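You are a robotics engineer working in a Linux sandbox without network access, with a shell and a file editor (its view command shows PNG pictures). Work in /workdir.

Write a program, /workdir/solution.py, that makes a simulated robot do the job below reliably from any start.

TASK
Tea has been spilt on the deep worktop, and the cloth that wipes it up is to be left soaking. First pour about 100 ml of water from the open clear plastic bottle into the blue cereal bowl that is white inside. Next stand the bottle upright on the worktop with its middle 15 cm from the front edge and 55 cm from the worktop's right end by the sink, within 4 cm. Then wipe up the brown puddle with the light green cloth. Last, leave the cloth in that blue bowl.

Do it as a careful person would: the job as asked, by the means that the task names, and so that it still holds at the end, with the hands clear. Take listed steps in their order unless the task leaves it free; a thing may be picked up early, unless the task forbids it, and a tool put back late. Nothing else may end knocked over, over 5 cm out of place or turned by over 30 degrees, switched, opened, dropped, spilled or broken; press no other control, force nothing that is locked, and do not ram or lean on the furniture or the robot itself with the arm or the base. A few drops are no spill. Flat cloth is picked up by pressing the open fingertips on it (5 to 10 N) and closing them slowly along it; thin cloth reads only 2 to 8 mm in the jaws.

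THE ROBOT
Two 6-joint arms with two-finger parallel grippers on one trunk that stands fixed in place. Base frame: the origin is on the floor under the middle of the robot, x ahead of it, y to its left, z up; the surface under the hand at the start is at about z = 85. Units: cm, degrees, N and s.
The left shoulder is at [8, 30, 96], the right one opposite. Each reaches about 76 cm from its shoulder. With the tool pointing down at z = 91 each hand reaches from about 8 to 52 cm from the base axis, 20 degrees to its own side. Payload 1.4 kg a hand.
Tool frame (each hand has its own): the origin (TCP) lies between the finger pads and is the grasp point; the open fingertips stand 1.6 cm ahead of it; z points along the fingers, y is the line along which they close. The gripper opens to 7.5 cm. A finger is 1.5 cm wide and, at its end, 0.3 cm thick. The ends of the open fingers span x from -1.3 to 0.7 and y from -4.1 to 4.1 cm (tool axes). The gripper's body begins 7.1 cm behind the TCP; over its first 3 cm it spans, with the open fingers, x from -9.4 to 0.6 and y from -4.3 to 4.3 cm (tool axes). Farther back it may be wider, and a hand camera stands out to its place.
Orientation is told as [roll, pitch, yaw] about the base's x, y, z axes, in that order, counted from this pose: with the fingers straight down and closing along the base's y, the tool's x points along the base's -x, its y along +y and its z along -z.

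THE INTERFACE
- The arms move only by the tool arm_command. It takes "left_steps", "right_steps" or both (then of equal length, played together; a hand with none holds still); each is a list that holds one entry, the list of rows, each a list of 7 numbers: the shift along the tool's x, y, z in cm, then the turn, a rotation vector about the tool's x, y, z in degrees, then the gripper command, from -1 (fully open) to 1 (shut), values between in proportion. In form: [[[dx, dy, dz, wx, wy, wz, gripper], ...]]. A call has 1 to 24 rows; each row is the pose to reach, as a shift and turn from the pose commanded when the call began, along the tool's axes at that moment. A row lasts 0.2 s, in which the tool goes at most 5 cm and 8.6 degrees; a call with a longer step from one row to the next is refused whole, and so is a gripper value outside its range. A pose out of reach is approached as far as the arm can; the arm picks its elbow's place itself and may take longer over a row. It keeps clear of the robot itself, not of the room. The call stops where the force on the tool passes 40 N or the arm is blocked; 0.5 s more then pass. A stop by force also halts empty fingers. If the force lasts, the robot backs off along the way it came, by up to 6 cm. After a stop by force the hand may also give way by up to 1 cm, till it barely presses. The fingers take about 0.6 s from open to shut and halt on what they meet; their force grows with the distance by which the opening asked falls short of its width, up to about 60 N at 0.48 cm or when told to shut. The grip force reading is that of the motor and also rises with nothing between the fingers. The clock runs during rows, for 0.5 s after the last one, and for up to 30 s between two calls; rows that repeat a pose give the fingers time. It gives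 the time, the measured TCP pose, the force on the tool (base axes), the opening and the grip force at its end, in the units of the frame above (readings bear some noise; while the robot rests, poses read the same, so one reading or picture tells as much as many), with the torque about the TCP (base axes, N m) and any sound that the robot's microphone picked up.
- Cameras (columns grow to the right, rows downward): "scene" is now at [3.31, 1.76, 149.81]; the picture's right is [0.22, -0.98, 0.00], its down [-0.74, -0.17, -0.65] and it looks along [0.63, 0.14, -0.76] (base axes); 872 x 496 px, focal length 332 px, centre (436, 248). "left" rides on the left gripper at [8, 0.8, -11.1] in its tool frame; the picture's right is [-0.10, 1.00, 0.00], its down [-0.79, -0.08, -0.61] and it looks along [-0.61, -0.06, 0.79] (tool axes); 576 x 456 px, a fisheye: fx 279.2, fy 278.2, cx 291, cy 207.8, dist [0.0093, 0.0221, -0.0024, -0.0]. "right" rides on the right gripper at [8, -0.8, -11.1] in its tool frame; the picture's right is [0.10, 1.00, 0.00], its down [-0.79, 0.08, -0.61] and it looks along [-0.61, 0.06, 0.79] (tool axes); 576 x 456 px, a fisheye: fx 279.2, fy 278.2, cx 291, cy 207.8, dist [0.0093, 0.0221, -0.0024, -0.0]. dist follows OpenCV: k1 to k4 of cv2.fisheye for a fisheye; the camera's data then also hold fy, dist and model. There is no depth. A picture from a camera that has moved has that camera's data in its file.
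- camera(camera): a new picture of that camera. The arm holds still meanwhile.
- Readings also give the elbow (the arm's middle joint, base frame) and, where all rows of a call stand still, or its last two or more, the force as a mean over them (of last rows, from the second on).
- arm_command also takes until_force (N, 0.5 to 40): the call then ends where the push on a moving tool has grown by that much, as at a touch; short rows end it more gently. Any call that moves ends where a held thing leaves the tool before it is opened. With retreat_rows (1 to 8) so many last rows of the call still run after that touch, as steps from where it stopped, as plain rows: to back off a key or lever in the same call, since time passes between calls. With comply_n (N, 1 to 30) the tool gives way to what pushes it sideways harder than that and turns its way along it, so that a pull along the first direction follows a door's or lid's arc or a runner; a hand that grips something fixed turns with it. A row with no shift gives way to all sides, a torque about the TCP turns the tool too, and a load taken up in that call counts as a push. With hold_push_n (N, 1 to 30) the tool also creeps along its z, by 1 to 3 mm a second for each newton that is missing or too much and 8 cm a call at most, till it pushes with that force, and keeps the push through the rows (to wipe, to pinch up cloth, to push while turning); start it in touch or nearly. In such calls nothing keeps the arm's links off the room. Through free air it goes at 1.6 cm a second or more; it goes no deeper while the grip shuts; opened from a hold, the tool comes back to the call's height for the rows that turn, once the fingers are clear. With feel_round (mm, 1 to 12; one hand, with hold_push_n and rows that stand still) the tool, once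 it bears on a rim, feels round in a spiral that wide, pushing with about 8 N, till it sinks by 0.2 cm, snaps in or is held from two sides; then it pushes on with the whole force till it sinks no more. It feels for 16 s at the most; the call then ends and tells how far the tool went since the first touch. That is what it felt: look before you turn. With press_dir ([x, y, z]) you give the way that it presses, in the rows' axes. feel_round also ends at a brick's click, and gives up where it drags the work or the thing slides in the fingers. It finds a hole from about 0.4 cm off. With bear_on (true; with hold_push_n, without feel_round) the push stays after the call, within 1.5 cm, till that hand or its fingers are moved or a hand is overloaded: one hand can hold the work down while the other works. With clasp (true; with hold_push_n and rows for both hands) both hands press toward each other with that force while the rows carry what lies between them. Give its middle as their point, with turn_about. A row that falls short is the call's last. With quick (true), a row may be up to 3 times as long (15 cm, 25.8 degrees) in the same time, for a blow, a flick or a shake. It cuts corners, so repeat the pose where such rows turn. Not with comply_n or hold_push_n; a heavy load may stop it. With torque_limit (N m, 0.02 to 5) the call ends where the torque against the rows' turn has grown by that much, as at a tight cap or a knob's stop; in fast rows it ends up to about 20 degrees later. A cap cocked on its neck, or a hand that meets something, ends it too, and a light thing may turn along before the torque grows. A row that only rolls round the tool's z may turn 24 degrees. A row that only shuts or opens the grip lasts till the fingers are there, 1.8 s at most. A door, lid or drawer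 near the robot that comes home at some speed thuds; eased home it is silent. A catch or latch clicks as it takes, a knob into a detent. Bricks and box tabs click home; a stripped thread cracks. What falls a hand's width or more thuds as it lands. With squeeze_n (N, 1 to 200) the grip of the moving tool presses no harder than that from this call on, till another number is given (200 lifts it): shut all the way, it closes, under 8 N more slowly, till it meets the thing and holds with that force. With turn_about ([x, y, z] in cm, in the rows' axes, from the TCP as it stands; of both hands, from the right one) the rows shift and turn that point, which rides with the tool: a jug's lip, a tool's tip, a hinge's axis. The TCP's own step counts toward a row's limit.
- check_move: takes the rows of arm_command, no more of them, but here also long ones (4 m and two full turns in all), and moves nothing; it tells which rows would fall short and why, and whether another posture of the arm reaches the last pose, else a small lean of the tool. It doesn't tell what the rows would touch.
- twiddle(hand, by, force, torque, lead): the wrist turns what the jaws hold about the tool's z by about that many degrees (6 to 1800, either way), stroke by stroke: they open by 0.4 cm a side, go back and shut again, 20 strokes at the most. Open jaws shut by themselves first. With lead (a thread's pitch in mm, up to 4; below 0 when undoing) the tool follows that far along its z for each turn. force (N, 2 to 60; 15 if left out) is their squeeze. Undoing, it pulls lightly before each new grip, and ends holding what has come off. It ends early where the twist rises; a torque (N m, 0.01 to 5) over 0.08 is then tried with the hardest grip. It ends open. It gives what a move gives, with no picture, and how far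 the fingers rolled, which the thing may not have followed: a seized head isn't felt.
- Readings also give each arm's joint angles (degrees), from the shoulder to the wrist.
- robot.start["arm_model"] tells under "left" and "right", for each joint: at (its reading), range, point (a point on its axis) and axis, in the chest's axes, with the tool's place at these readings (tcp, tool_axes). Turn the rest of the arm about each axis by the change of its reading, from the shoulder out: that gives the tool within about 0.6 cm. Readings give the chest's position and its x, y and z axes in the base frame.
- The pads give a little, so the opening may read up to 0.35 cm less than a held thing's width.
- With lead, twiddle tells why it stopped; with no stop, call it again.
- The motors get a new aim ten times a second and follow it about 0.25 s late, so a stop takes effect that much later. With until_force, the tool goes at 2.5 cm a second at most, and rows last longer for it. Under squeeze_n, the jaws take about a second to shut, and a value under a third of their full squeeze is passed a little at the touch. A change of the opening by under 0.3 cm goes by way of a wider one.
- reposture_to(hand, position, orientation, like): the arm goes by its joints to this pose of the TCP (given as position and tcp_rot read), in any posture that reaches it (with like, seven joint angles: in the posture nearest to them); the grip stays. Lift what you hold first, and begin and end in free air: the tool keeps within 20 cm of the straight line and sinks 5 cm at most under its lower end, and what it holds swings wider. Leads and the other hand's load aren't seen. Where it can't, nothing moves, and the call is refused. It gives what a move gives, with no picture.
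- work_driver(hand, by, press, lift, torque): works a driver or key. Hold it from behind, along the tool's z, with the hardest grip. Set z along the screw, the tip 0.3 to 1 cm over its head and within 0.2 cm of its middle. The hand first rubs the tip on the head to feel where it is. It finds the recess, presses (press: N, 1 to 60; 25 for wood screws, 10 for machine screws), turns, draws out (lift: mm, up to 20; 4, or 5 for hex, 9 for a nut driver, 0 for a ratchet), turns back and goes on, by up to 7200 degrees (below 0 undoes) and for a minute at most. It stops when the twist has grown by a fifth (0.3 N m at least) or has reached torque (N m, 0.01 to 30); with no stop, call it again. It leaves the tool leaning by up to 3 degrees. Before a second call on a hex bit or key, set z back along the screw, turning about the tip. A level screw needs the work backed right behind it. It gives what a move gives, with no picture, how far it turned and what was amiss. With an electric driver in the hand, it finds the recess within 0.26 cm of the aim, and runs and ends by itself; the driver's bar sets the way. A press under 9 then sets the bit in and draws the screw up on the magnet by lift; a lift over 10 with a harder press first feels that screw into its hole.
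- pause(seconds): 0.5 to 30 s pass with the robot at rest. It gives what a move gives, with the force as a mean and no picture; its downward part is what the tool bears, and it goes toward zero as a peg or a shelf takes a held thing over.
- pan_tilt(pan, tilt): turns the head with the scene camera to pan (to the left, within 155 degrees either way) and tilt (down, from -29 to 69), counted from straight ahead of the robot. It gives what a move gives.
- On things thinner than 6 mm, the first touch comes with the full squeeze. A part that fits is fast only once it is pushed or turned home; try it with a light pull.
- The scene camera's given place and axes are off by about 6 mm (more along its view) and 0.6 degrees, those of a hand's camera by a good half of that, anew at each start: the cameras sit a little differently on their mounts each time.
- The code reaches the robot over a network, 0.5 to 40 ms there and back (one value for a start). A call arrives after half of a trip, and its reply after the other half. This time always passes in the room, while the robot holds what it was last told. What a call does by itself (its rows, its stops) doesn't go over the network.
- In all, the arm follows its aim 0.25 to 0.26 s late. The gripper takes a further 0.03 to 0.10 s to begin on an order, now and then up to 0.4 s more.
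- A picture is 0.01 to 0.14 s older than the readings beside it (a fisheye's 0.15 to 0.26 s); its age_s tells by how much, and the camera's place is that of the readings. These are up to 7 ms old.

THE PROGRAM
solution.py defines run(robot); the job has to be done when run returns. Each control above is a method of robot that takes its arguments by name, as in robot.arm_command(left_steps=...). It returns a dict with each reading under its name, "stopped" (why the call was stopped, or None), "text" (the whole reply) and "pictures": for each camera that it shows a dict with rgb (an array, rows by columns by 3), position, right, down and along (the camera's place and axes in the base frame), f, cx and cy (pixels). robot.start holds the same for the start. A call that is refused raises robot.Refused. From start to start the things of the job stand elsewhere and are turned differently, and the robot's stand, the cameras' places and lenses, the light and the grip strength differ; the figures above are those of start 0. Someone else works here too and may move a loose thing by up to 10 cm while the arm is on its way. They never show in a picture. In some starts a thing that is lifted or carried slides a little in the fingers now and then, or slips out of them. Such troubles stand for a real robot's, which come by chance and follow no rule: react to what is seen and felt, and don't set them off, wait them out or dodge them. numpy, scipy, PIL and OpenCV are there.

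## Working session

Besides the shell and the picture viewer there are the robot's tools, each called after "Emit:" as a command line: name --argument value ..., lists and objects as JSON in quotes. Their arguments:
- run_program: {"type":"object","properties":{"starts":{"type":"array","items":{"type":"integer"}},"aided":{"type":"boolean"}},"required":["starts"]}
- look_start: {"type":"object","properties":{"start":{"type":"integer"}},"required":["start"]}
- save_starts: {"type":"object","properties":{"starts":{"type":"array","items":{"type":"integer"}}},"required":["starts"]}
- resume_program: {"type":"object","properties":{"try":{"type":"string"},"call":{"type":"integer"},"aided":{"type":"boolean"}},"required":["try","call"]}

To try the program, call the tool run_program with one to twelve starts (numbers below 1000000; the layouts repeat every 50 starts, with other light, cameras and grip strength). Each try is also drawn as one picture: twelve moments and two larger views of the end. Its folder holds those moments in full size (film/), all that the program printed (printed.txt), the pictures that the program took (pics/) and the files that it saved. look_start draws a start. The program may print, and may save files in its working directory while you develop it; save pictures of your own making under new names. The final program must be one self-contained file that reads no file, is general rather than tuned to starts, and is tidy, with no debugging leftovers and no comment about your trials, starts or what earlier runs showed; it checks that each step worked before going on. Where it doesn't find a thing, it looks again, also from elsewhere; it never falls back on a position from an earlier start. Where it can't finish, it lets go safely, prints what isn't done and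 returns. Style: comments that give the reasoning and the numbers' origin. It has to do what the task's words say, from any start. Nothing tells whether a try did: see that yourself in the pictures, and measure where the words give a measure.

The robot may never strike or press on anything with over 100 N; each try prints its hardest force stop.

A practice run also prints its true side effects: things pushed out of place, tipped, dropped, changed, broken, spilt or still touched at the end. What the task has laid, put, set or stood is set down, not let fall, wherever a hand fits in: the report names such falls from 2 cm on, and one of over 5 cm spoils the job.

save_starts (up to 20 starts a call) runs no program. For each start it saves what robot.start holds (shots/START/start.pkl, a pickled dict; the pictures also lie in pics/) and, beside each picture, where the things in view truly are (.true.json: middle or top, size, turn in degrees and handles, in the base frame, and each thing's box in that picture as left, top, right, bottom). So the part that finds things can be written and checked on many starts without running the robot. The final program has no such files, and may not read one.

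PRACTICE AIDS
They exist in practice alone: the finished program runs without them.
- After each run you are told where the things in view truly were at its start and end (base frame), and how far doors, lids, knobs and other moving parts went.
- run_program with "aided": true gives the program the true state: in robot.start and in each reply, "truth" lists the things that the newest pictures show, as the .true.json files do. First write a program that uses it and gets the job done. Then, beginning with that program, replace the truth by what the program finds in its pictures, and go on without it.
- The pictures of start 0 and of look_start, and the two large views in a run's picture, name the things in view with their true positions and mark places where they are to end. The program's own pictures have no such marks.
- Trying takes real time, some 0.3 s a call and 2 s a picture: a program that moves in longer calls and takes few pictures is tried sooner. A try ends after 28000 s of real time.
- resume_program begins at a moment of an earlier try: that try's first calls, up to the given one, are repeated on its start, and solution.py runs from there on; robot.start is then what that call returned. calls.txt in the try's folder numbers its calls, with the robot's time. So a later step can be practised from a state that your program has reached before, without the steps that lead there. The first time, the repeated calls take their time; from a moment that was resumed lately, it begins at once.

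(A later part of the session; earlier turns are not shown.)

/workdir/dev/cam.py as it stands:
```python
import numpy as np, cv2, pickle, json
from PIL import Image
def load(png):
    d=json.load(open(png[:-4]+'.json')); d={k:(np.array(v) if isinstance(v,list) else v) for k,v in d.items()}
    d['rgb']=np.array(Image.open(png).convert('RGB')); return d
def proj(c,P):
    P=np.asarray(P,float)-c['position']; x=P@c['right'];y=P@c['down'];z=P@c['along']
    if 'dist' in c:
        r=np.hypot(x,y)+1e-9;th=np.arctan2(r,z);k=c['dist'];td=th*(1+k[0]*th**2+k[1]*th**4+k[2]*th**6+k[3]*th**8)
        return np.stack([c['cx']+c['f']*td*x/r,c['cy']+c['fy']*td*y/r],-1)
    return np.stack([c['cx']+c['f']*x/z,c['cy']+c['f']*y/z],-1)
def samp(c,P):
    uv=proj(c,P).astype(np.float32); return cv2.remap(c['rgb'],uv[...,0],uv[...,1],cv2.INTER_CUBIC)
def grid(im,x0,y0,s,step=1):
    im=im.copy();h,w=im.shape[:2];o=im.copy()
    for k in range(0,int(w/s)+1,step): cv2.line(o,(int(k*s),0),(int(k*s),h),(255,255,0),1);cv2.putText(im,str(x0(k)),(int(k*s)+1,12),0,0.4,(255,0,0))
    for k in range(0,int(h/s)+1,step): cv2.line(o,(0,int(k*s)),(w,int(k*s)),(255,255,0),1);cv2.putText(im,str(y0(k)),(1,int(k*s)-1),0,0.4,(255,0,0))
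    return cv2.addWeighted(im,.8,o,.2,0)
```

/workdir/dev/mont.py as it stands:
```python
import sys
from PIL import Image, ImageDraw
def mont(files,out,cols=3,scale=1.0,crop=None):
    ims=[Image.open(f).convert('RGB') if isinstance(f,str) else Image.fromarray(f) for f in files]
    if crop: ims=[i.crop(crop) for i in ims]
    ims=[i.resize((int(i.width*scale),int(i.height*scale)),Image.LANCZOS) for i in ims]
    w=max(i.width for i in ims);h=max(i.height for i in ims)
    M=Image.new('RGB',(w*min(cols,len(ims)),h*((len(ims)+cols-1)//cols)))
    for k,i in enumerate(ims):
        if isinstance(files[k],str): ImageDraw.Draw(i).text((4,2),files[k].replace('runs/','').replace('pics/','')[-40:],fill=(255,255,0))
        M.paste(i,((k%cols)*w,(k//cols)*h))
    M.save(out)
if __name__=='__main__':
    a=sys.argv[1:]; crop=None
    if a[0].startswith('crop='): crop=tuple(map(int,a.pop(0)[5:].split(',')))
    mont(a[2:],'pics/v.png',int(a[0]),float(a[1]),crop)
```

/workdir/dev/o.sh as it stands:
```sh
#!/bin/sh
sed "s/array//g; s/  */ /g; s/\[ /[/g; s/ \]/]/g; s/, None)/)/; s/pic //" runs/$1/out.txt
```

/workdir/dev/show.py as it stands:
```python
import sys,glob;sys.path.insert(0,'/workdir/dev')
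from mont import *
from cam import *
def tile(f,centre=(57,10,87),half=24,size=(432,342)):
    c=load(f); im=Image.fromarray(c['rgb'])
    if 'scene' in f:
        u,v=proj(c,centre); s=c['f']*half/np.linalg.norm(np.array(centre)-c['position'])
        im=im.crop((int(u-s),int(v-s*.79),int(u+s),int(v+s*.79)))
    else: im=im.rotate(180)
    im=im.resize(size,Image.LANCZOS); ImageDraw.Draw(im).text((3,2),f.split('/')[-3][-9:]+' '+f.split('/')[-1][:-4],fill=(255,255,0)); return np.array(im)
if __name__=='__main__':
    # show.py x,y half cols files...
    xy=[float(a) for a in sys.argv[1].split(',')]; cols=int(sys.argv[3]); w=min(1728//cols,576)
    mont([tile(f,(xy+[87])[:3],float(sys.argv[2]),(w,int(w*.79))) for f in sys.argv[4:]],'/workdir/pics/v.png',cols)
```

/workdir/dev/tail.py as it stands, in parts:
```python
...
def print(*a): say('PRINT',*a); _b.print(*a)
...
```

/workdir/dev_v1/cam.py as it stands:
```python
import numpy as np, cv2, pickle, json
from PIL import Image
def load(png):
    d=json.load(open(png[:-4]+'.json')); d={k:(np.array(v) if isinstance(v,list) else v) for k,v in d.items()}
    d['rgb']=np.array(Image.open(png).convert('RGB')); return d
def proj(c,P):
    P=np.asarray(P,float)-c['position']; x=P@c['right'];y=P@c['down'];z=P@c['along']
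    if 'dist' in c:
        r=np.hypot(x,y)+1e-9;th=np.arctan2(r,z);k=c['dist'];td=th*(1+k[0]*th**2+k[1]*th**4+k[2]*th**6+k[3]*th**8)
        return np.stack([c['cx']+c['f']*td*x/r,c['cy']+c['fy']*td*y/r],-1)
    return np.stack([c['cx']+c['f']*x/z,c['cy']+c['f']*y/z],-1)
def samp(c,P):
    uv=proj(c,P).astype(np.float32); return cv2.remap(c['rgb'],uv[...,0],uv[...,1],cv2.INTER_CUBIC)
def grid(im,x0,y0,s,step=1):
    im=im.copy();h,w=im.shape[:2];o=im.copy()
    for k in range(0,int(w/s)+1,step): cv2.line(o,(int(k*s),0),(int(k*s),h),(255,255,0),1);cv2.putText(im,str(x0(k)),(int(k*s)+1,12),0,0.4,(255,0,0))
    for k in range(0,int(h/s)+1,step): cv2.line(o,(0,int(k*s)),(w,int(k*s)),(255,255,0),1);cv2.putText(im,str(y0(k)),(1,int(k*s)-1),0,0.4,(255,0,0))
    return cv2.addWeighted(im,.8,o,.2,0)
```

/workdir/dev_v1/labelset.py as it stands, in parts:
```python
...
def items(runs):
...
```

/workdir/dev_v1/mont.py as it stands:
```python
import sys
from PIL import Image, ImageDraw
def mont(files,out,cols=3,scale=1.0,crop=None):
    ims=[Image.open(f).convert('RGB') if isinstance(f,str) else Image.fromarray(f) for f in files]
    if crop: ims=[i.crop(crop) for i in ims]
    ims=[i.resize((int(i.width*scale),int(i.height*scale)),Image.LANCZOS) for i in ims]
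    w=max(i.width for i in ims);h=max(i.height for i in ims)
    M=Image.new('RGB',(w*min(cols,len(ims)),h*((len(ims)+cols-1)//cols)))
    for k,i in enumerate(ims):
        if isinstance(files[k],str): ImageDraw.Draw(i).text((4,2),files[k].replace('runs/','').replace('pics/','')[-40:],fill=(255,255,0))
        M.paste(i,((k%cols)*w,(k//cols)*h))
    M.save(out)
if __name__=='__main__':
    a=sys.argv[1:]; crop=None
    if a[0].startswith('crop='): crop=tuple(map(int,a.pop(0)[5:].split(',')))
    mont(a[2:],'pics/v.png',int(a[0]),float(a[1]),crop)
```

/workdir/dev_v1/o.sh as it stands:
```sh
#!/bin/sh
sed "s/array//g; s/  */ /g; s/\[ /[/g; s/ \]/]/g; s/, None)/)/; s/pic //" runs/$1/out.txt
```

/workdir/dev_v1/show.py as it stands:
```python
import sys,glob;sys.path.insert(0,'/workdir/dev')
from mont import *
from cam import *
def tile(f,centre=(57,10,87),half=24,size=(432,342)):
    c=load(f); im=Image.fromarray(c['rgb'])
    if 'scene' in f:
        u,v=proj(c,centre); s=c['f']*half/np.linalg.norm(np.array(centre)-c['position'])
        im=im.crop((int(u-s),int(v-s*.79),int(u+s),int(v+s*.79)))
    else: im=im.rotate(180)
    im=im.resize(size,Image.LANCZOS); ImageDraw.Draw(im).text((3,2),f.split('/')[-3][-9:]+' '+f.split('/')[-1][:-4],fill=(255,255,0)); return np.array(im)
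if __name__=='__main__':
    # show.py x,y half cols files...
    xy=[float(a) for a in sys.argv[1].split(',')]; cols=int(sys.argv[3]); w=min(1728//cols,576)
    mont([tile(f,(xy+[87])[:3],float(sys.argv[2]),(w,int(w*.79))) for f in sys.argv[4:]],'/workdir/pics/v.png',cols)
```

```bash
cd /workdir && dev/o.sh 010_start61 | sed -n '17,105p'; ls runs/010_start30/film runs/010_start30/pics | tr '\n' ' ' | sed 's/[0-9]*_[a-z]*.json//g'
```

```text
 [18] scene
 find_bottle [72.97 -20.01]
 [20] right
 fit_label [72.67 -19.45 84.61 -0.01 -0.03 1. 0.92]
 slack right [-0.02 -0.03 -0.06 -0.47 0.31 -0.87]
[21] t=19.3 r p [64.73 -21.42 94.84] lean 71 err [-0.15 -0.26 0.35] [-0.2 -0.7 -0.1] F 0.0 w 7.49 3s
[22] t=20.2 r p [64.88 -21.31 94.51] lean 70 err [0. -0.15 0.02] [0.1 -0.2 -0.2] F 0.0 w 7.49 2s
 [24] right
 fit_label [72.56 -19.84 85.04 0.02 -0.02 1. 0.92]
 slack right [-0.02 0.06 0.03 -0.77 0.29 -0.99]
[25] t=22.6 r p [68.28 -20.77 94.53] lean 70 err [-0.09 -0.13 0.01] [-0. 0.1 -0.1] F 0.0 w 7.49 2s
 [27] right
 fit_label [72.63 -19.82 85.09 0.03 -0.02 1. 0.86]
 slack right [-0.02 0.09 0.06 -0.76 0.29 -1.03]
[28] t=25.1 r p [72.67 -19.98 94.66] lean 70 err [-0.21 -0.01 0.14] [-0.1 0.2 -0.1] F 0.0 w 7.49 2s
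[29] t=26.5 r p [72.78 -19.98 94.63] lean 70 err [-0.11 -0.01 0.11] [-0. 0.4 -0.3] F 0.0 w 6.01 3s
 [31] right ('water', [72.3, -19.9, 95.7], 0)
 fit_label [72.88 -19.78 85.15 0.04 -0.01 1. 0.8]
 hold [-0.15 0.11 0.45] [-0.95 -0.01 -0.31]
[32] t=29.2 r p [72.91 -19.92 95.32] lean 70 err [0.03 0.05 -0.2] [0.1 0.3 -0.1] F 4.3 w 6.01 4s
[33] t=30.5 r p [72.99 -19.89 96.76] lean 69 err [0.11 0.08 -1.75] [-0. 1.4 -0.1] F 4.3 w 6.01 3s
 [35] right ('water', [72.5, -19.7, 97.5], 1)
 fit_label [72.95 -19.61 87.26 0.05 -0.01 1. 0.83]
 hold [-0.11 0.07 0.46] [-0.95 -0.02 -0.32]
[37] t=34.2 r p [70.66 -20.24 108.92] lean 78 err [1.2 0.31 3.88] [1.7 -6.7 -0.] F 4.3 w 0.0 4s
PRINT Setback: stopped in row 5 (right hand): the held thing left the tool; the commanded pose is now the measured one.
[38] t=36.2 r p [71.14 -20.11 106.64] lean 84 err [0.46 0.16 3.84] [0.8 -5.3 -0.] F 0.0 w 0.0 5s
[39] t=37.9 r p [70.87 -20.06 104.] lean 80 err [0.18 0.22 1.2] [0.2 -1. -0.] F 0.0 w 7.49 3s
[40] t=40.4 r p [53.38 -22.72 104.14] lean 78 err [0.5 0.14 -0.16] [-0. 0.4 0.1] F 0.0 w 7.49 4s
[41] t=43.1 r p [32.38 -45.03 99.4] lean 70 err [0.39 -0.03 0.4] [0.6 -0.4 -0.1] F 0.0 w 7.49 5s
 [42] scene ('water', [72.3, -20.1, 95.6], 0)
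 find_bottle [72.96 -20.32]
 [43] scene
 find_bowl [59.4 -8.01]
[44] t=46.2 r p [56.9 -21.55 97.55] lean 70 err [-0.1 -0.06 0.05] [0.4 0.3 -0.4] F 0.0 w 7.49 4s
 [45] scene
 find_bottle [73.12 -20.33]
 [47] right
 fit_label [72.81 -20.1 84.83 0. -0.02 1. 0.92]
 slack right [-0.02 -0.01 -0.02 -0.72 0.32 -0.93]
[48] t=49.2 r p [64.87 -20.53 94.61] lean 70 err [-0.04 0.31 0.11] [0.6 -0.1 -0.2] F 0.0 w 7.49 3s
 [50] right
 fit_label [72.63 -20.42 85.09 0.03 -0.02 1. 0.9]
 slack right [0.02 0.06 0.04 -0.84 0.08 -0.95]
[51] t=51.5 r p [68.19 -20.43 94.68] lean 70 err [-0.19 0.31 0.17] [0.6 -0.2 0.] F 0.0 w 7.49 3s
[52] t=52.5 r p [68.42 -20.61 94.51] lean 70 err [0.04 0.13 -0.] [0.1 -0.1 -0.] F 0.0 w 7.49 3s
 [54] right
 fit_label [73.25 -20.24 85.23 -0. -0.03 1. 0.85]
 slack right [0.05 -0. 0. -0.11 0.04 -1.16]
[55] t=55.0 r p [73.12 -20.34 94.69] lean 70 err [0.06 0.14 0.19] [-0.2 0.3 -0.2] F 0.0 w 7.49 3s
[56] t=56.9 r p [73.14 -20.36 94.71] lean 70 err [0.08 0.12 0.21] [-0.1 0.3 0.2] F 0.0 w 5.89 5s
 [58] right ('water', [72.3, -20.1, 95.7], 0)
 fit_label [72.69 -20.22 85.05 0.04 -0.01 1. 0.83]
 hold [0.18 0.03 0.01] [-0.95 -0.02 -0.31]
[59] t=59.7 r p [73.22 -20.28 95.2] lean 70 err [0.15 0.21 -0.3] [-0.2 0.1 0.2] F 4.3 w 5.89 6s
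[60] t=61.8 r p [74.42 -20.5 101.88] lean 76 err [1.35 -0.02 3.38] [0.8 -6.2 -0.2] F 4.3 w 3.71 7s
 [62] right ('water', [72.9, -20.3, 95.7], 0)
PRINT Setback: the bottle is not in the jaws.
[63] t=64.1 r p [74.35 -20.31 101.66] lean 76 err [1.28 0.18 3.16] [0.7 -5.8 -0.1] F 0.0 w 3.71 3s
[64] t=65.7 r p [73.4 -20.49 99.35] lean 71 err [0.34 0. 0.85] [-0. -0.7 -0.1] F 0.0 w 7.49 4s
[65] t=68.2 r p [55.56 -21.98 99.51] lean 69 err [0.45 -0.16 -0.49] [-0.6 1.2 0.3] F 0.0 w 7.49 7s
[66] t=71.0 r p [32.24 -45.04 99.5] lean 70 err [0.26 -0.04 0.5] [-0.2 0.1 0.1] F 0.0 w 7.49 6s
 [67] scene ('water', [72.9, -20.3, 95.6], 0)
 find_bottle [73.6 -20.47]
 [68] scene
 find_bowl [59.39 -8.]
[69] t=73.8 r p [58.63 -26.16 97.57] lean 70 err [0.06 -0.21 0.07] [-0.2 0.2 -0.5] F 0.0 w 7.49 5s
 [70] scene
 find_bottle [73.64 -20.45]
 [72] right
 fit_label [73.09 -20.01 84.68 0.01 -0.02 1. 0.91]
 slack right [-0.02 0.01 -0.01 -0.68 0.38 -0.93]
[73] t=76.8 r p [65.97 -23.29 94.64] lean 70 err [0.07 -0.11 0.14] [-0.3 0.1 -0.] F 0.0 w 7.49 3s
 [75] right
 fit_label [73.19 -20.39 85.06 0.02 -0.01 1. 0.93]
 slack right [-0.01 0.07 0.04 -0.82 0.3 -0.93]
[76] t=79.1 r p [69.3 -22.13 94.67] lean 70 err [0.13 -0.14 0.15] [-0.4 -0.2 0.3] F 0.0 w 7.49 3s
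 [78] right
 fit_label [72.98 -20.39 85.07 0.05 0. 1. 0.84]
 slack right [-0.03 0.17 0.13 -1.21 0.28 -0.83]
[79] t=81.8 r p [73.57 -20.59 94.65] lean 70 err [0.04 -0.23 0.11] [-0.3 -0.1 0.2] F 0.0 w 7.49 2s
[80] t=83.4 r p [73.58 -20.46 94.59] lean 70 err [0.05 -0.1 0.05] [-0.3 -0.1 0.2] F 0.0 w 6.04 4s
 [82] right ('water', [72.9, -20.4, 95.7], 0)
 fit_label [73.91 -20.15 85.28 -0.01 -0.01 1. 0.83]
 hold [-0.28 0.15 0.21] [-0.94 -0.01 -0.35]
[83] t=86.1 r p [73.53 -20.41 94.98] lean 70 err [0. -0.05 -0.55] [-0.3 0.2 0.2] F 4.3 w 6.04 5s
[84] t=87.4 r p [73.65 -20.45 96.61] lean 69 err [0.12 -0.09 -1.93] [-0.4 1.4 0.1] F 4.3 w 6.04 4s
 [86] right ('water', [73.0, -20.3, 97.4], 2)
 fit_label [73.5 -20.17 87.29 0.04 -0.01 1. 0.83]
runs/010_start30/film: 00_0s.png 01_10s.png 02_14s.png 03_34s.png 04_49s.png 05_58s.png 06_79s.png 07_91s.png 08_116s.png 09_126s.png 10_135s.png 11_144s.png  runs/010_start30/pics:  000_left.png  000_right.png  000_scene.png  007_scene.png  009_scene.png  011_scene.png  013_scene.png  014_scene.png  016_scene.png  017_scene.png  019_scene.png  021_right.png  025_right.png  030_right.png  035_right.png  039_right.png  042_scene.png  047_right.png  048_scene.png  050_scene.png  055_right.png  056_scene.png  058_scene.png  063_right.png  064_scene.png  066_scene.png  070_right.png  071_scene.png  076_right.png  080_right.png  089_scene.png  090_scene.png  092_scene.png  094_right.png  098_right.png  102_right.png  107_right.png  111_right.png  120_scene.png  122_scene.png  124_scene.png  128_scene.png  130_scene.png  132_scene.png  136_scene.png  138_scene.png  140_scene.png  144_scene.png  146_scene.png  148_scene.png 
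```

```bash
cd /workdir && dev/o.sh 010_start22 | sed -n '30,130p'
```

```text
 [29] right
 fit_label [68.63 -12.93 85.2 -0.02 -0.01 1. 0.82]
 slack right [-0.02 0.07 0.09 4.62 0.12 -0.2]
[30] t=28.0 r p [68.08 -13.18 94.46] lean 70 err [-0.29 -0.03 -0.04] [-0. 0.1 -0.2] F 0.0 w 7.49 3s
[31] t=29.1 r p [68.18 -13.18 94.5] lean 70 err [-0.18 -0.03 -0.] [-0.2 0.2 -0.4] F 0.0 w 5.93 3s
 [33] right ('water', [69.6, -13.3, 95.7], 0)
 fit_label [68.76 -13.93 85.45 0.03 0.11 0.99 0.64]
 hold [-0.69 0.13 0.69] [-0.95 0.1 -0.29]
[34] t=32.0 r p [68.14 -13.18 94.84] lean 69 err [-0.23 -0.02 -0.66] [-0.2 0.6 -0.2] F 4.3 w 5.93 4s
[35] t=33.4 r p [68.22 -13.19 96.35] lean 68 err [-0.15 -0.03 -2.15] [-0.6 2. -0.3] F 4.3 w 5.93 3s
 [37] right ('water', [69.6, -13.2, 97.1], 2)
 fit_label [67.58 -14.05 87.11 0.13 0.12 0.98 0.68]
 hold [-0.34 0.1 0.6] [-0.97 0.08 -0.22]
[38] t=36.1 r p [65.04 -13.81 103.71] lean 76 err [0.18 0.36 -1.09] [-0.5 1.6 -0.] F 4.3 w 5.93 5s
 [39] scene ('water', [66.2, -13.7, 104.6], 7)
 find_bowl [51.22 0.77]
[40] t=37.8 r p [55.67 -13.13 103.86] lean 76 err [0.38 0.36 -0.93] [-0.2 1.9 -0.1] F 4.3 w 5.93 4s
[41] t=41.1 r p [58.73 -11.23 102.98] lean 82 err [0.05 0.13 0.21] [0.6 0.9 -0.2] F 4.3 w 5.93 8s
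 [43] right ('water', [59.5, -10.8, 103.5], 56)
 fit_label [63.73 -17.71 98.5 -0.48 0.73 0.48 0.76]
 hold [-0.31 0. 0.53] [-0.97 0.09 -0.22]
 [44] scene
 find_bowl [51.22 0.78]
[45] t=43.6 r p [58.82 -11.25 101.83] lean 84 err [0.11 0.03 0.14] [0.9 0.8 -0.2] F 4.3 w 5.93 3s
[46] t=44.9 r p [58.87 -11.2 101.06] lean 85 err [0.16 0.08 0.11] [0.9 0.8 -0.1] F 4.3 w 5.93 8s
 [47] scene ('water', [59.6, -10.7, 101.4], 70)
 water_in 0
[48] t=46.1 r p [58.85 -11.06 101.13] lean 85 err [0.14 0.22 0.18] [0.7 0.7 -0.1] F 4.3 w 5.93 10s
 [49] scene ('water', [59.6, -10.6, 101.5], 71)
 water_in 0
[50] t=47.3 r p [58.85 -11.11 101.2] lean 86 err [0.14 0.18 0.25] [1. 0.7 -0.1] F 4.3 w 5.93 9s
 [51] scene ('water', [59.6, -10.6, 101.5], 72)
 water_in 0
[52] t=48.5 r p [58.85 -11.19 101.02] lean 86 err [0.14 0.09 0.06] [0.8 0.6 -0.2] F 4.3 w 5.93 10s
 [53] scene ('water', [59.6, -10.7, 101.3], 73)
 water_in 0
[54] t=49.8 r p [58.84 -11.26 101.05] lean 86 err [0.13 0.03 0.08] [0.7 0.8 -0.3] F 4.3 w 5.93 13s
 [55] scene ('water', [59.5, -10.7, 101.4], 74)
 water_in 0
[56] t=51.0 r p [58.83 -11.18 101.04] lean 86 err [0.12 0.1 0.07] [0.7 0.7 -0.2] F 4.3 w 5.93 13s
 [57] scene ('water', [59.5, -10.7, 101.3], 75)
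 water_in 0
[58] t=52.2 r p [58.89 -11.19 101.04] lean 87 err [0.18 0.09 0.08] [1. 0.8 -0.3] F 4.3 w 5.93 13s
 [59] scene ('water', [59.6, -10.7, 101.3], 76)
 water_in 0
[60] t=53.4 r p [58.88 -11.16 101.04] lean 87 err [0.16 0.13 0.07] [0.7 0.7 -0.2] F 4.3 w 5.93 17s
 [61] scene ('water', [59.6, -10.7, 101.3], 77)
 water_in 0
[63] t=55.8 r p [58.31 -11.46 97.25] lean 79 err [-0.41 -0.17 -3.72] [-1. 8. -0.6] F 4.3 w 5.93 32s
PRINT Setback: stopped in row 3 (right hand): the arm was blocked; the commanded pose is now the measured one.
[64] t=61.2 r p [55. -16.47 103.87] lean 76 err [0.27 0.36 -0.95] [-0.3 1.7 0.3] F 4.3 w 5.93 60s
[65] t=62.8 r p [49.91 -25.09 104.23] lean 76 err [0.24 0.34 -0.58] [-0. 1.2 0.1] F 4.3 w 5.93 6s
 [67] right ('water', [51.1, -25.1, 105.2], 8)
 fit_label [51.05 -25.07 95.12 -0.03 0.01 1. 0.68]
 hold [-0.63 0.15 0.73] [-0.96 0.1 -0.27]
[68] t=65.7 r p [49.52 -25.4 97.26] lean 74 err [0.13 0.18 0.19] [-0.4 0.6 -0.1] F 4.3 w 5.93 4s
 [70] right ('water', [50.8, -25.3, 98.4], 7)
 fit_label [49.5 -25.21 87.96 0.07 -0. 1. 0.66]
 hold [-0.34 0.11 0.58] [-0.97 0.08 -0.21]
[71] t=68.5 r p [49.89 -25.39 94.72] lean 78 err [0.26 0.14 0.44] [0.3 0.1 0.2] F 4.3 w 5.93 4s
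[72] t=70.0 r p [49.91 -25.34 94.48] lean 78 err [0.28 0.19 0.19] [0.2 0.2 0.] F -1.0 w 5.93 4s
[73] t=70.8 r p [49.98 -25.41 94.58] lean 78 err [0.35 0.12 0.29] [0.2 -0.1 0.1] F 0.0 w 5.93 2s
[74] t=72.6 r p [49.96 -25.28 94.6] lean 78 err [0.33 0.25 0.31] [0.3 -0.1 0.4] F 0.0 w 7.49 4s
[75] t=74.9 r p [33. -27.61 95.65] lean 77 err [0.12 0.07 -0.13] [0.5 0.7 -0.3] F 0.0 w 7.49 6s
[76] t=76.7 r p [32.01 -44.77 98.55] lean 70 err [0.06 0.24 -0.45] [0.7 0. 0.4] F 0.0 w 7.49 3s
 [77] scene ('water', [52.2, -24.1, 95.6], 0)
 find_bottle [52.78 -24.38]
 [78] scene
 find_bowl [51.23 0.77]
[79] t=79.0 r p [36.39 -23.29 96.75] lean 68 err [-0.46 -0.34 -0.75] [-0.4 1.6 -0.2] F 0.0 w 7.49 4s
 [80] scene
 find_bottle [52.91 -24.39]
 [82] right
 fit_label [50.54 -24.42 84.62 0.02 0.02 1. 0.85]
 slack right [-0.04 0.05 0.13 3.86 0.18 0.45]
[83] t=81.9 r p [42.53 -23.32 93.89] lean 69 err [-0.4 0.1 -0.62] [-0.1 1.3 -0.5] F 0.0 w 7.49 3s
[84] t=82.9 r p [42.9 -23.42 94.29] lean 70 err [-0.03 -0. -0.22] [-0.2 0.5 -0.] F 0.0 w 7.49 2s
 [86] right
 fit_label [50.53 -24.38 85.06 0.02 0.01 1. 0.88]
 slack right [-0.02 0.09 0.16 3.8 0.03 0.39]
[87] t=85.3 r p [46.18 -23.91 94.35] lean 70 err [-0.06 -0.06 -0.18] [0.1 0.4 0.2] F 0.0 w 7.49 2s
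 [89] right
 fit_label [50.4 -24.33 85.02 0.04 0. 1. 0.86]
 slack right [-0.02 0.12 0.21 3.6 0.02 0.34]
[90] t=88.0 r p [50.8 -24.34 94.68] lean 70 err [0.02 -0.05 0.14] [-0. -0.3 0.1] F 0.0 w 7.49 3s
[91] t=89.1 r p [50.82 -24.35 94.55] lean 70 err [0.04 -0.06 0.01] [-0.1 0.1 0.3] F 0.0 w 5.85 3s
 [93] right ('water', [52.2, -24.1, 95.7], 0)
 fit_label [50.66 -24.38 85.12 0.06 0.01 1. 0.76]
 hold [-0.17 0.07 0.32] [-0.96 0.01 -0.29]
[94] t=91.9 r p [51.03 -24.34 94.94] lean 70 err [0.25 -0.05 -0.6] [-0.3 0.4 0.2] F 4.3 w 5.85 4s
[95] t=93.3 r p [51.05 -24.35 97.95] lean 70 err [0.27 -0.07 -0.58] [-0.3 0.2 0.3] F 4.3 w 5.85 5s
 [97] right ('water', [52.4, -24.2, 98.9], 1)
 fit_label [51.45 -24.38 88.72 0.01 0. 1. 0.71]
 hold [-0.4 0.02 0.42] [-0.94 -0. -0.33]
[98] t=96.0 r p [47.57 -24.2 104.34] lean 70 err [0.3 -0.22 -0.41] [-0.2 0.2 0.6] F 4.3 w 5.85 5s
 [99] scene ('water', [48.8, -24.2, 105.3], 0)
 find_bowl [51.22 0.77]
[100] t=98.7 r p [55.43 -13.48 105.31] lean 72 err [0.07 -0.12 0.55] [0.4 -1.3 0.3] F 4.3 w 5.85 7s
[101] t=102.0 r p [59.18 -11.5 103.55] lean 82 err [0.4 -0.21 0.87] [0.9 -0.7 0.2] F 4.3 w 5.85 9s
 [103] right ('water', [60.0, -10.8, 103.8], 62)
 fit_label [64.29 -18.04 99.24 -0.51 0.72 0.47 0.82]
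```

```bash
cd /workdir && dev/o.sh 010_start22 | sed -n '130,150p'; cat dev/t_block.py; python3 - <<'E'
import pickle,numpy as np
np.set_printoptions(precision=2,suppress=True,linewidth=200)
L=pickle.load(open('runs/010_start22/log.pkl','rb'))
for i in (57,59,61,62,63):
    n,k,r=L[i]; print(i+1,n,np.array(k['right_steps'][0])[-1] if n=='arm_command' else k); print('  ',{a[6:]:b for a,b in r.items() if a.startswith('right')},r['time_s'])
for s,I in ((30,(96,99,100,101)),(61,(32,35,36,59))):
  L=pickle.load(open(f'runs/010_start{s}/log.pkl','rb'))
  for i in I:
    n,k,r=L[i]; print(s,i+1,n,np.array(k['right_steps'][0])[-1] if n=='arm_command' else '',len(k['right_steps'][0]) if n=='arm_command' else ''); print('  ',{a[6:]:b for a,b in r.items() if a.startswith('right') and 'elb' not in a},r['time_s'],r.get('sound'),[ (x['centre'],x.get('tilt')) for x in r['truth'] if x['name']=='water bottle'])
print(r.keys())
E
python3 dev/show.py 62,-8,92 26 3 runs/010_start30/pics/048_scene.png runs/010_start30/pics/120_scene.png $(ls runs/010_start22/pics/*right.png | sed -n '5,7p') runs/010_start10/pics/021_right.png
```

```text
 fit_label [64.29 -18.04 99.24 -0.51 0.72 0.47 0.82]
 hold [-0.26 -0.07 0.33] [-0.94 0. -0.33]
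 [104] scene
 find_bowl [51.23 0.78]
[105] t=104.7 r p [59.26 -11.34 102.6] lean 85 err [0.44 -0.23 0.96] [0.9 -0.8 0.3] F 4.3 w 5.85 10s
[106] t=105.6 r p [58.91 -11.11 101.87] lean 84 err [0.09 0. 0.23] [0.3 -0.4 -0.1] F 4.3 w 5.85 18s
[107] t=107.2 r p [58.89 -11.13 101.] lean 85 err [0.07 -0. 0.11] [0.2 0.2 0.2] F 4.3 w 5.85 49s
 [108] scene ('water', [59.8, -10.4, 101.0], 76)
 water_in 0
[109] t=108.4 r p [58.86 -11.14 101.] lean 86 err [0.04 -0.02 0.1] [0.2 0.1 0.2] F 4.3 w 5.85 47s
 [110] scene ('water', [59.7, -10.4, 101.0], 77)
 water_in 0
[111] t=109.6 r p [58.87 -11.15 101.03] lean 86 err [0.04 -0.03 0.13] [0.3 -0. 0.] F 4.3 w 5.85 37s
 [112] scene ('water', [59.7, -10.5, 101.1], 78)
 water_in 0
[113] t=110.8 r p [58.93 -11.21 101.1] lean 87 err [0.1 -0.08 0.2] [0.3 -0.1 -0.2] F 4.3 w 5.85 58s
 [114] scene ('water', [59.8, -10.5, 101.1], 79)
 water_in 0
[115] t=112.0 r p [58.87 -11.15 100.88] lean 87 err [0.04 -0.02 -0.02] [-0.2 0. -0.] F 4.3 w 5.85 75s
 [116] scene ('water', [59.7, -10.4, 100.8], 80)
 water_in 0
import pickle,sys,numpy as np
from scipy.spatial.transform import Rotation as R
D=R.from_matrix(np.diag([-1.,1,-1]))
for run in sys.argv[1:]:
    st=run.split('start')[1]; s=pickle.load(open(f'shots/{int(st)%50}/start.pkl','rb')); L=pickle.load(open(f'runs/{run}/log.pkl','rb'))
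    pose=lambda r,k:(np.array(r[k+'_position']),R.from_euler('xyz',r[k+'_tcp_rot'],degrees=True)*D)
    C={k:pose(s,k) for k in ('left','right')}; M=dict(C); out=[]; dead=set()
    for i,(n,kw,r) in enumerate(L):
        if n!='arm_command': continue
        k='left' if 'left_steps' in kw else 'right'; rows=np.array(kw[k+'_steps'][0]); p,A=C[k]
        if k in dead: continue
        C[k]=(p+A.apply(rows[-1,:3]),A*R.from_rotvec(rows[-1,3:6],degrees=True)); m=M[k] if r['stopped'] else pose(r,k)
        d=np.linalg.norm(C[k][0]-m[0]); a=np.degrees((C[k][1]*m[1].inv()).magnitude())
        if d>5.3: out.append(f"{i+1}{k[0]} n{len(rows)} cmd{np.linalg.norm(rows[-1,:3]):.1f} moved{np.linalg.norm(m[0]-M[k][0]):.1f} off {d:.1f}/{a:.0f}"+('!!' if r['stopped'] else ''))
        M[k]=m
        if r['stopped']: dead.add(k)
    print(run,'; '.join(out))
58 arm_command [ 0.    0.   -0.03  0.22  0.01 -0.97  1.  ]
   {'position': [59.01, -11.08, 103.08], 'tcp_rot': [-91.4, -14.2, 112.2], 'contact_force': [-0.3, -0.6, -1.8], 'ft_torque': [0.06, 0.16, 0.02], 'gripper_width': 5.93, 'grip_force': 39.2, 'joint angles': [24.8, 24.7, 0.0, 119.5, -55.5, 92.9, -75.9], 'elbow': [17.8, -24.51, 120.0], "joints allow a turn about the tool's z of": [190.0, -40.0]} 52.2
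60 arm_command [ 0.    0.   -0.03  0.22  0.   -0.97  1.  ]
   {'position': [58.98, -11.05, 103.07], 'tcp_rot': [-91.6, -12.9, 112.2], 'contact_force': [0.7, -0.4, -1.8], 'ft_torque': [0.02, 0.16, 0.04], 'gripper_width': 5.93, 'grip_force': 39.3, 'joint angles': [25.0, 25.0, 0.0, 119.7, -56.3, 93.1, -77.2], 'elbow': [17.88, -24.39, 119.9], "joints allow a turn about the tool's z of": [190.0, -30.0]} 53.4
62 arm_command [ 0.    0.   -0.03  0.22  0.   -0.97  1.  ]
   {'position': [58.65, -11.27, 99.3], 'tcp_rot': [-84.3, -12.7, 110.4], 'contact_force': [0.0, -0.4, -1.6], 'ft_torque': [0.07, -0.05, -0.01], 'gripper_width': 5.93, 'grip_force': 39.6, 'joint angles': [24.9, 26.0, 0.0, 120.5, -50.9, 93.3, -76.9], 'elbow': [18.31, -24.3, 119.71], "joints allow a turn about the tool's z of": [190.0, -40.0]} 55.1
63 reposture_to {'hand': 'right', 'position': [59.15777283387028, -11.028563755109728, 103.63027830487357], 'orientation': [-92.13423423442492, -12.404448502029906, 111.8449981521424], 'like': [24.941357744879074, 26.04348557507177, 0.0, 120.44813156590307, -50.9238721924834, 93.26486781637503, -76.91476399370157]}
   {'position': [58.64, -11.24, 99.25], 'tcp_rot': [-84.1, -13.0, 110.3], 'contact_force': [-4.4, -1.9, -3.1], 'ft_torque': [0.06, -0.04, -0.04], 'gripper_width': 5.93, 'grip_force': 39.8, 'joint angles': [25.0, 26.0, 0.0, 120.5, -50.7, 93.3, -76.6], 'elbow': [18.31, -24.3, 119.71]} 55.8
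64 arm_command [ 2.07 -8.24 -4.52  3.25  5.7  82.6   1.  ]
   {'position': [55.72, -16.21, 105.83], 'tcp_rot': [28.5, -79.1, -12.7], 'contact_force': [9.3, 2.9, -2.4], 'ft_torque': [-0.06, 0.06, -0.04], 'gripper_width': 5.93, 'grip_force': 38.8, 'joint angles': [14.6, 6.0, 0.0, 116.5, -22.9, 88.4, 5.0], 'elbow': [10.6, -28.8, 122.31], "joints allow a turn about the tool's z of": [110.0, -120.0]} 61.2
30 97 arm_command [-2.99  0.14 -0.71 -0.01 -0.05  0.01  1.  ] 4
   {'position': [56.53, -20.71, 98.3], 'tcp_rot': [3.7, -70.8, -5.2], 'contact_force': [-1.5, -0.4, -7.4], 'ft_torque': [0.06, -0.17, 0.0], 'gripper_width': 6.04, 'grip_force': 34.0, 'joint angles': [14.7, 13.1, 0.0, 117.3, -20.5, 105.1, 6.7], "joints allow a turn about the tool's z of": [110.0, -120.0]} 105.3 None [([56.4, -20.6, 98.4], 2)]
30 100 arm_command [-5.74  0.37 -4.86  0.19 -2.04 -0.43  1.  ] 5
   {'position': [54.07, -20.5, 109.32], 'tcp_rot': [17.8, -80.0, -19.2], 'contact_force': [-1.7, -0.7, -1.2], 'ft_torque': [-0.02, 0.01, 0.01], 'gripper_width': 1.89, 'grip_force': 0.0, 'joint angles': [16.4, -0.6, 0.0, 115.1, -14.5, 107.2, 6.1], "joints allow a turn about the tool's z of": [110.0, -120.0]} 108.8 None [([54.5, -20.2, 95.6], 0)]
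30 101 reposture_to  
   {'position': [54.12, -20.6, 109.29], 'tcp_rot': [18.0, -79.9, -19.1], 'contact_force': [-2.4, 0.0, -1.3], 'ft_torque': [0.06, -0.03, -0.05], 'gripper_width': 0.0, 'grip_force': 31.6, 'joint angles': [16.1, -0.6, 0.0, 115.1, -14.5, 106.7, 6.0]} 109.5 None [([54.5, -20.2, 95.6], 0)]
30 102 arm_command [ 5.86 -0.31  0.98  0.01  0.   -0.    1.  ] 6
   {'position': [54.91, -20.36, 107.2], 'tcp_rot': [56.9, -84.0, -57.7], 'contact_force': [-0.4, 0.7, 6.3], 'ft_torque': [0.0, 0.06, 0.01], 'gripper_width': 0.0, 'grip_force': 31.6, 'joint angles': [16.2, 2.4, 0.0, 123.2, -32.2, 106.8, 6.1], "joints allow a turn about the tool's z of": [110.0, -120.0]} 111.2 None [([54.6, -20.2, 95.6], 0)]
61 33 arm_command [-2.91  0.07 -0.83 -0.   -0.02 -0.    1.  ] 4
   {'position': [72.81, -19.73, 96.64], 'tcp_rot': [3.3, -68.0, 5.2], 'contact_force': [-5.5, -1.1, -8.0], 'ft_torque': [0.03, -0.11, -0.01], 'gripper_width': 6.01, 'grip_force': 33.2, 'joint angles': [8.6, 49.2, 0.0, 62.6, 0.2, 89.9, 1.3], "joints allow a turn about the tool's z of": [110.0, -120.0]} 30.5 None [([72.5, -19.7, 97.4], 1)]
61 36 arm_command [-5.42  0.08 -5.05  0.34 -1.53 -1.01  1.  ] 5
   {'position': [70.53, -20.11, 108.8], 'tcp_rot': [3.5, -78.2, 5.0], 'contact_force': [-0.9, -0.1, 0.2], 'ft_torque': [0.0, 0.07, 0.0], 'gripper_width': 1.87, 'grip_force': 0.0, 'joint angles': [8.7, 35.8, 0.0, 66.5, -0.5, 90.1, 0.7], "joints allow a turn about the tool's z of": [110.0, -120.0]} 33.5 None [([72.3, -20.1, 95.6], 0)]
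61 37 reposture_to  
   {'position': [70.5, -20.08, 108.77], 'tcp_rot': [3.4, -77.8, 5.1], 'contact_force': [-4.7, -1.2, -2.0], 'ft_torque': [0.01, 0.01, 0.01], 'gripper_width': 0.0, 'grip_force': 0.0, 'joint angles': [8.7, 35.9, 0.0, 66.2, 0.0, 90.1, 0.8]} 34.2 None [([72.3, -20.1, 95.6], 0)]
61 60 arm_command [-2.92  0.07 -0.8  -0.   -0.02 -0.    1.  ] 4
   {'position': [74.4, -20.47, 101.84], 'tcp_rot': [6.2, -76.0, -2.3], 'contact_force': [-7.0, -0.6, 0.2], 'ft_torque': [0.01, -0.13, -0.07], 'gripper_width': 3.71, 'grip_force': 32.2, 'joint angles': [8.9, 48.2, 0.0, 59.5, -3.7, 94.6, 2.7], "joints allow a turn about the tool's z of": [110.0, -120.0]} 61.8 None [([72.9, -20.3, 95.7], 0)]
dict_keys(['stopped', 'time_s', 'left_position', 'left_tcp_rot', 'left_contact_force', 'left_ft_torque', 'left_gripper_width', 'left_grip_force', 'left_joint angles', 'left_elbow', 'right_position', 'right_tcp_rot', 'right_contact_force', 'right_ft_torque', 'right_gripper_width', 'right_grip_force', 'right_joint angles', 'right_elbow', "right joints allow a turn about the tool's z of", 'chest position', 'chest axes', 'head pan, tilt', 'truth'])
```

View /workdir/pics/v.png

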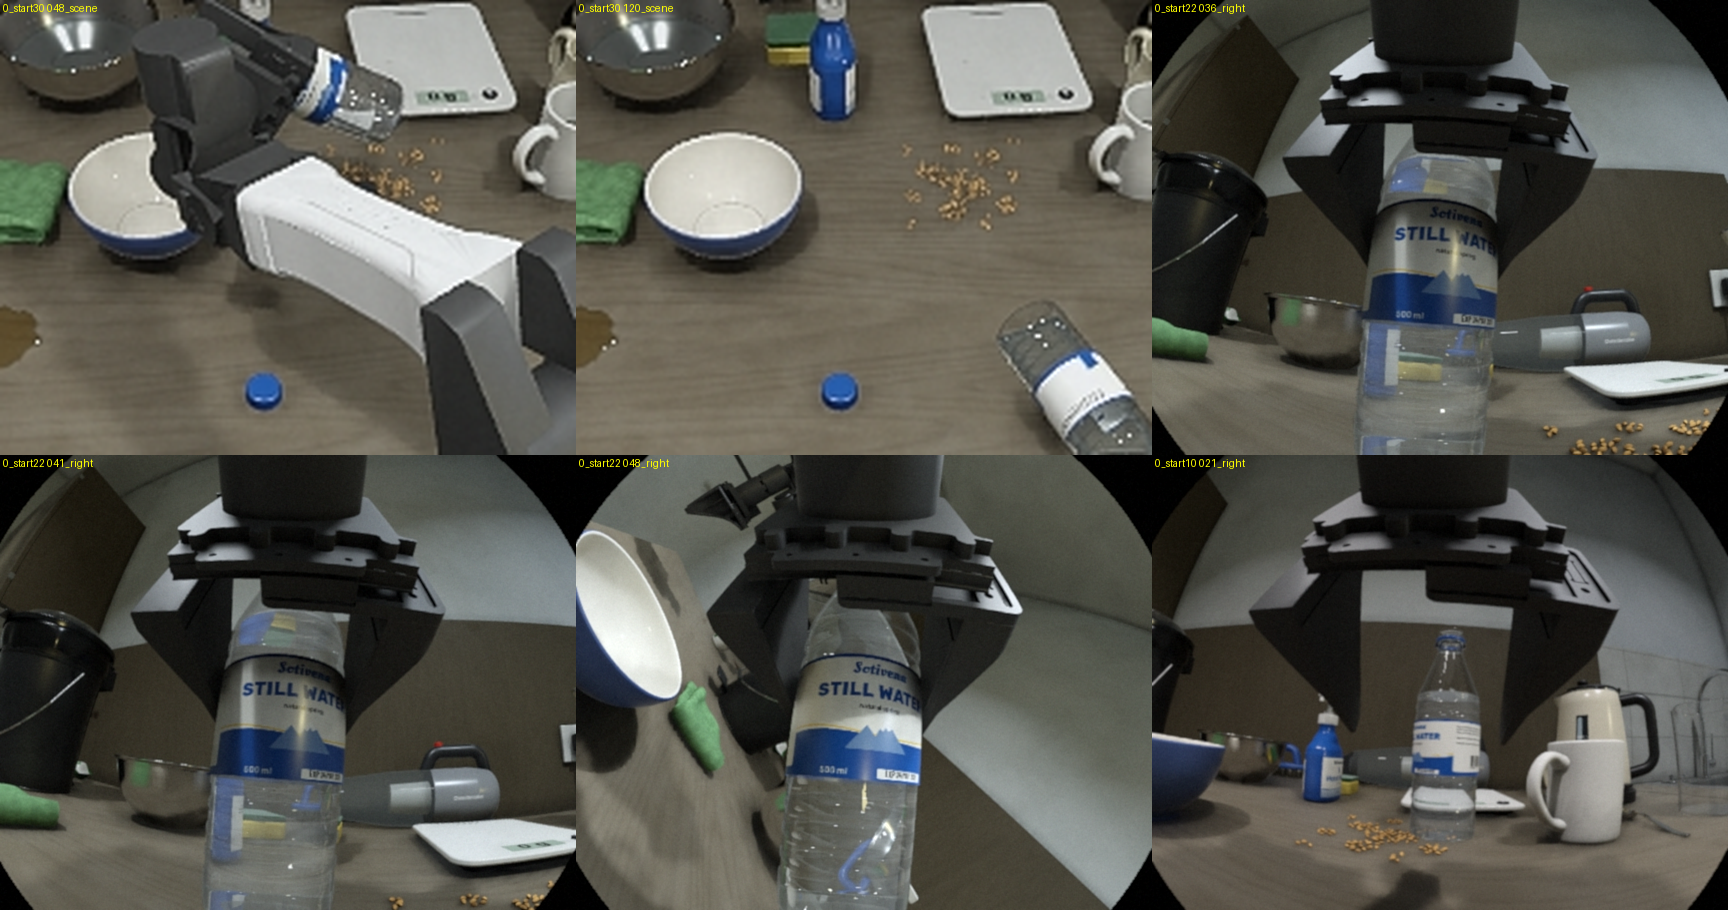

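```bash
cd /workdir && python3 dev/t_block.py 010_start22 010_start3 010_start9 010_start32 010_start37 010_start30 008_start30 008_start0 | cut -c1-1100; python3 - <<'E'
import pickle,numpy as np
L=pickle.load(open(f'runs/010_start30/log.pkl','rb'))
for i in (102,103,104):
    n,k,r=L[i]; print(i+1,n,r['right_position'],r['right_gripper_width'],[ (x['centre'],x.get('tilt')) for x in r['truth'] if x['name']=='water bottle'])
E
dev/o.sh 010_start22 | sed -n '150,200p' | cut -c1-100 | grep -v ' r p '
```

```text
010_start22 34r n5 cmd6.4 moved0.3 off 5.5/8; 35r n4 cmd3.0 moved1.5 off 7.0/10; 38r n5 cmd7.8 moved8.2 off 5.9/9; 163l n6 cmd7.7 moved1.4 off 6.3/10; 164l n12 cmd0.0 moved0.4 off 6.5/10
010_start3 33r n5 cmd6.0 moved0.3 off 5.3/8; 34r n4 cmd3.1 moved2.4 off 5.9/9; 37r n5 cmd7.3 moved7.1 off 5.8/9; 84r n5 cmd1.7 moved0.7 off 5.5/7; 112l n6 cmd7.8 moved2.0 off 6.3/9; 113l n12 cmd0.0 moved0.5 off 6.6/10
010_start9 32r n5 cmd6.3 moved0.2 off 5.5/8; 33r n4 cmd3.0 moved1.8 off 6.7/9; 36r n5 cmd7.5 moved8.1 off 5.5/9; 128l n6 cmd7.6 moved2.5 off 5.5/8; 129l n12 cmd0.0 moved0.5 off 5.8/9
010_start32 33r n5 cmd6.5 moved0.4 off 5.6/8; 34r n4 cmd3.0 moved1.4 off 7.1/10; 37r n6 cmd7.6 moved8.7 off 5.3/8; 121l n6 cmd7.7 moved2.4 off 6.0/9; 122l n12 cmd0.0 moved0.4 off 6.2/10
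010_start37 32r n5 cmd6.9 moved0.3 off 5.8/8; 33r n4 cmd3.0 moved2.7 off 6.1/9; 36r n5 cmd7.3 moved7.0 off 6.0/8; 120l n6 cmd7.6 moved2.7 off 5.4/7; 121l n12 cmd0.0 moved0.0 off 5.4/7!!
010_start30 33r n5 cmd6.0 moved0.3 off 5.4/8; 34r n4 cmd3.1 moved2.3 off 6.1/9; 44r n13 cmd4.5 moved3.7 off 5.5/9; 46r n1 cmd0.0 moved0.0 off 5.6/9; 51r n13 cmd4.6 moved3.8 off 5.6/9; 53r n1 cmd0.0 moved0.0 off 5.6/9; 58r n13 cmd4.7 moved3.9 off 5.7/9; 60r n1 cmd0.0 moved0.0 off 5.7/9; 65r n13 cmd4.6 moved3.8 off 5.6/9; 100r n5 cmd7.5 moved0.0 off 11.8/10!!
008_start30 34r n4 cmd3.1 moved2.2 off 6.0/9; 37r n5 cmd7.2 moved7.2 off 5.7/9; 40r n14 cmd3.7 moved4.9 off 5.8/9; 44r n3 cmd1.0 moved2.0 off 6.8/10; 45r n2 cmd1.2 moved0.4 off 7.6/10; 46r n2 cmd0.8 moved0.0 off 8.5/11!!; 199l n6 cmd8.7 moved1.2 off 8.1/12; 200l n12 cmd0.0 moved0.5 off 8.3/13; 202l n24 cmd13.5 moved13.5 off 5.5/11
008_start0 130l n12 cmd0.0 moved0.6 off 5.5/9
103 arm_command [55.01, -20.28, 107.47] 7.49 [([54.6, -22.1, 95.8], 10)]
104 arm_command [36.5, -19.93, 105.31] 7.49 [([42.0, -25.3, 88.1], 90)]
105 arm_command [32.2, -45.06, 99.41] 7.49 [([42.0, -25.3, 88.1], 90)]
 water_in 0
 [118] scene ('water', [59.7, -10.4, 101.1], 81)
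 water_in 0
 [120] scene ('water', [59.8, -10.5, 101.3], 82)
 water_in 0
 [122] scene ('water', [59.8, -10.4, 101.4], 83)
 water_in 0
 [124] scene ('water', [59.8, -10.4, 101.6], 84)
 water_in 0
 [126] scene ('water', [59.7, -10.5, 101.9], 86)
 water_in 0
 [128] scene ('water', [59.7, -10.4, 102.1], 86)
 water_in 0
 [130] scene ('water', [59.7, -10.4, 102.3], 88)
 water_in 0
 [132] scene ('water', [59.7, -10.4, 102.5], 89)
 water_in 0
 [134] scene ('water', [59.7, -10.4, 102.8], 90)
 water_in 175
 [136] scene ('water', [59.4, -10.0, 101.6], 63)
 water_in 194
 [138] right
 fit_label [63.71 -17.57 97.1 -0.5 0.73 0.46 0.83]
 hold [-0.3 -0.07 0.32] [-0.94 0. -0.34]
 [139] scene
 find_bowl [51.2 0.79]
 [143] right ('water', [51.5, -25.1, 105.4], 1)
 fit_label [50.52 -25.25 95.06 0.01 0.01 1. 0.75]
 hold [-0.31 0.04 0.35] [-0.94 0. -0.33]
 [146] right ('water', [51.2, -25.1, 98.4], 1)
 fit_label [50.34 -25.54 88.02 -0.01 0.04 1. 0.71]
 hold [-0.31 0.07 0.42] [-0.94 0.03 -0.33]
```

```bash
cd /workdir && python3 dev/show.py 51,0,89 12 6 $(ls runs/010_start22/pics/*scene.png | sed -n '18,19p;23,38p')
```

```text
(no output)
```

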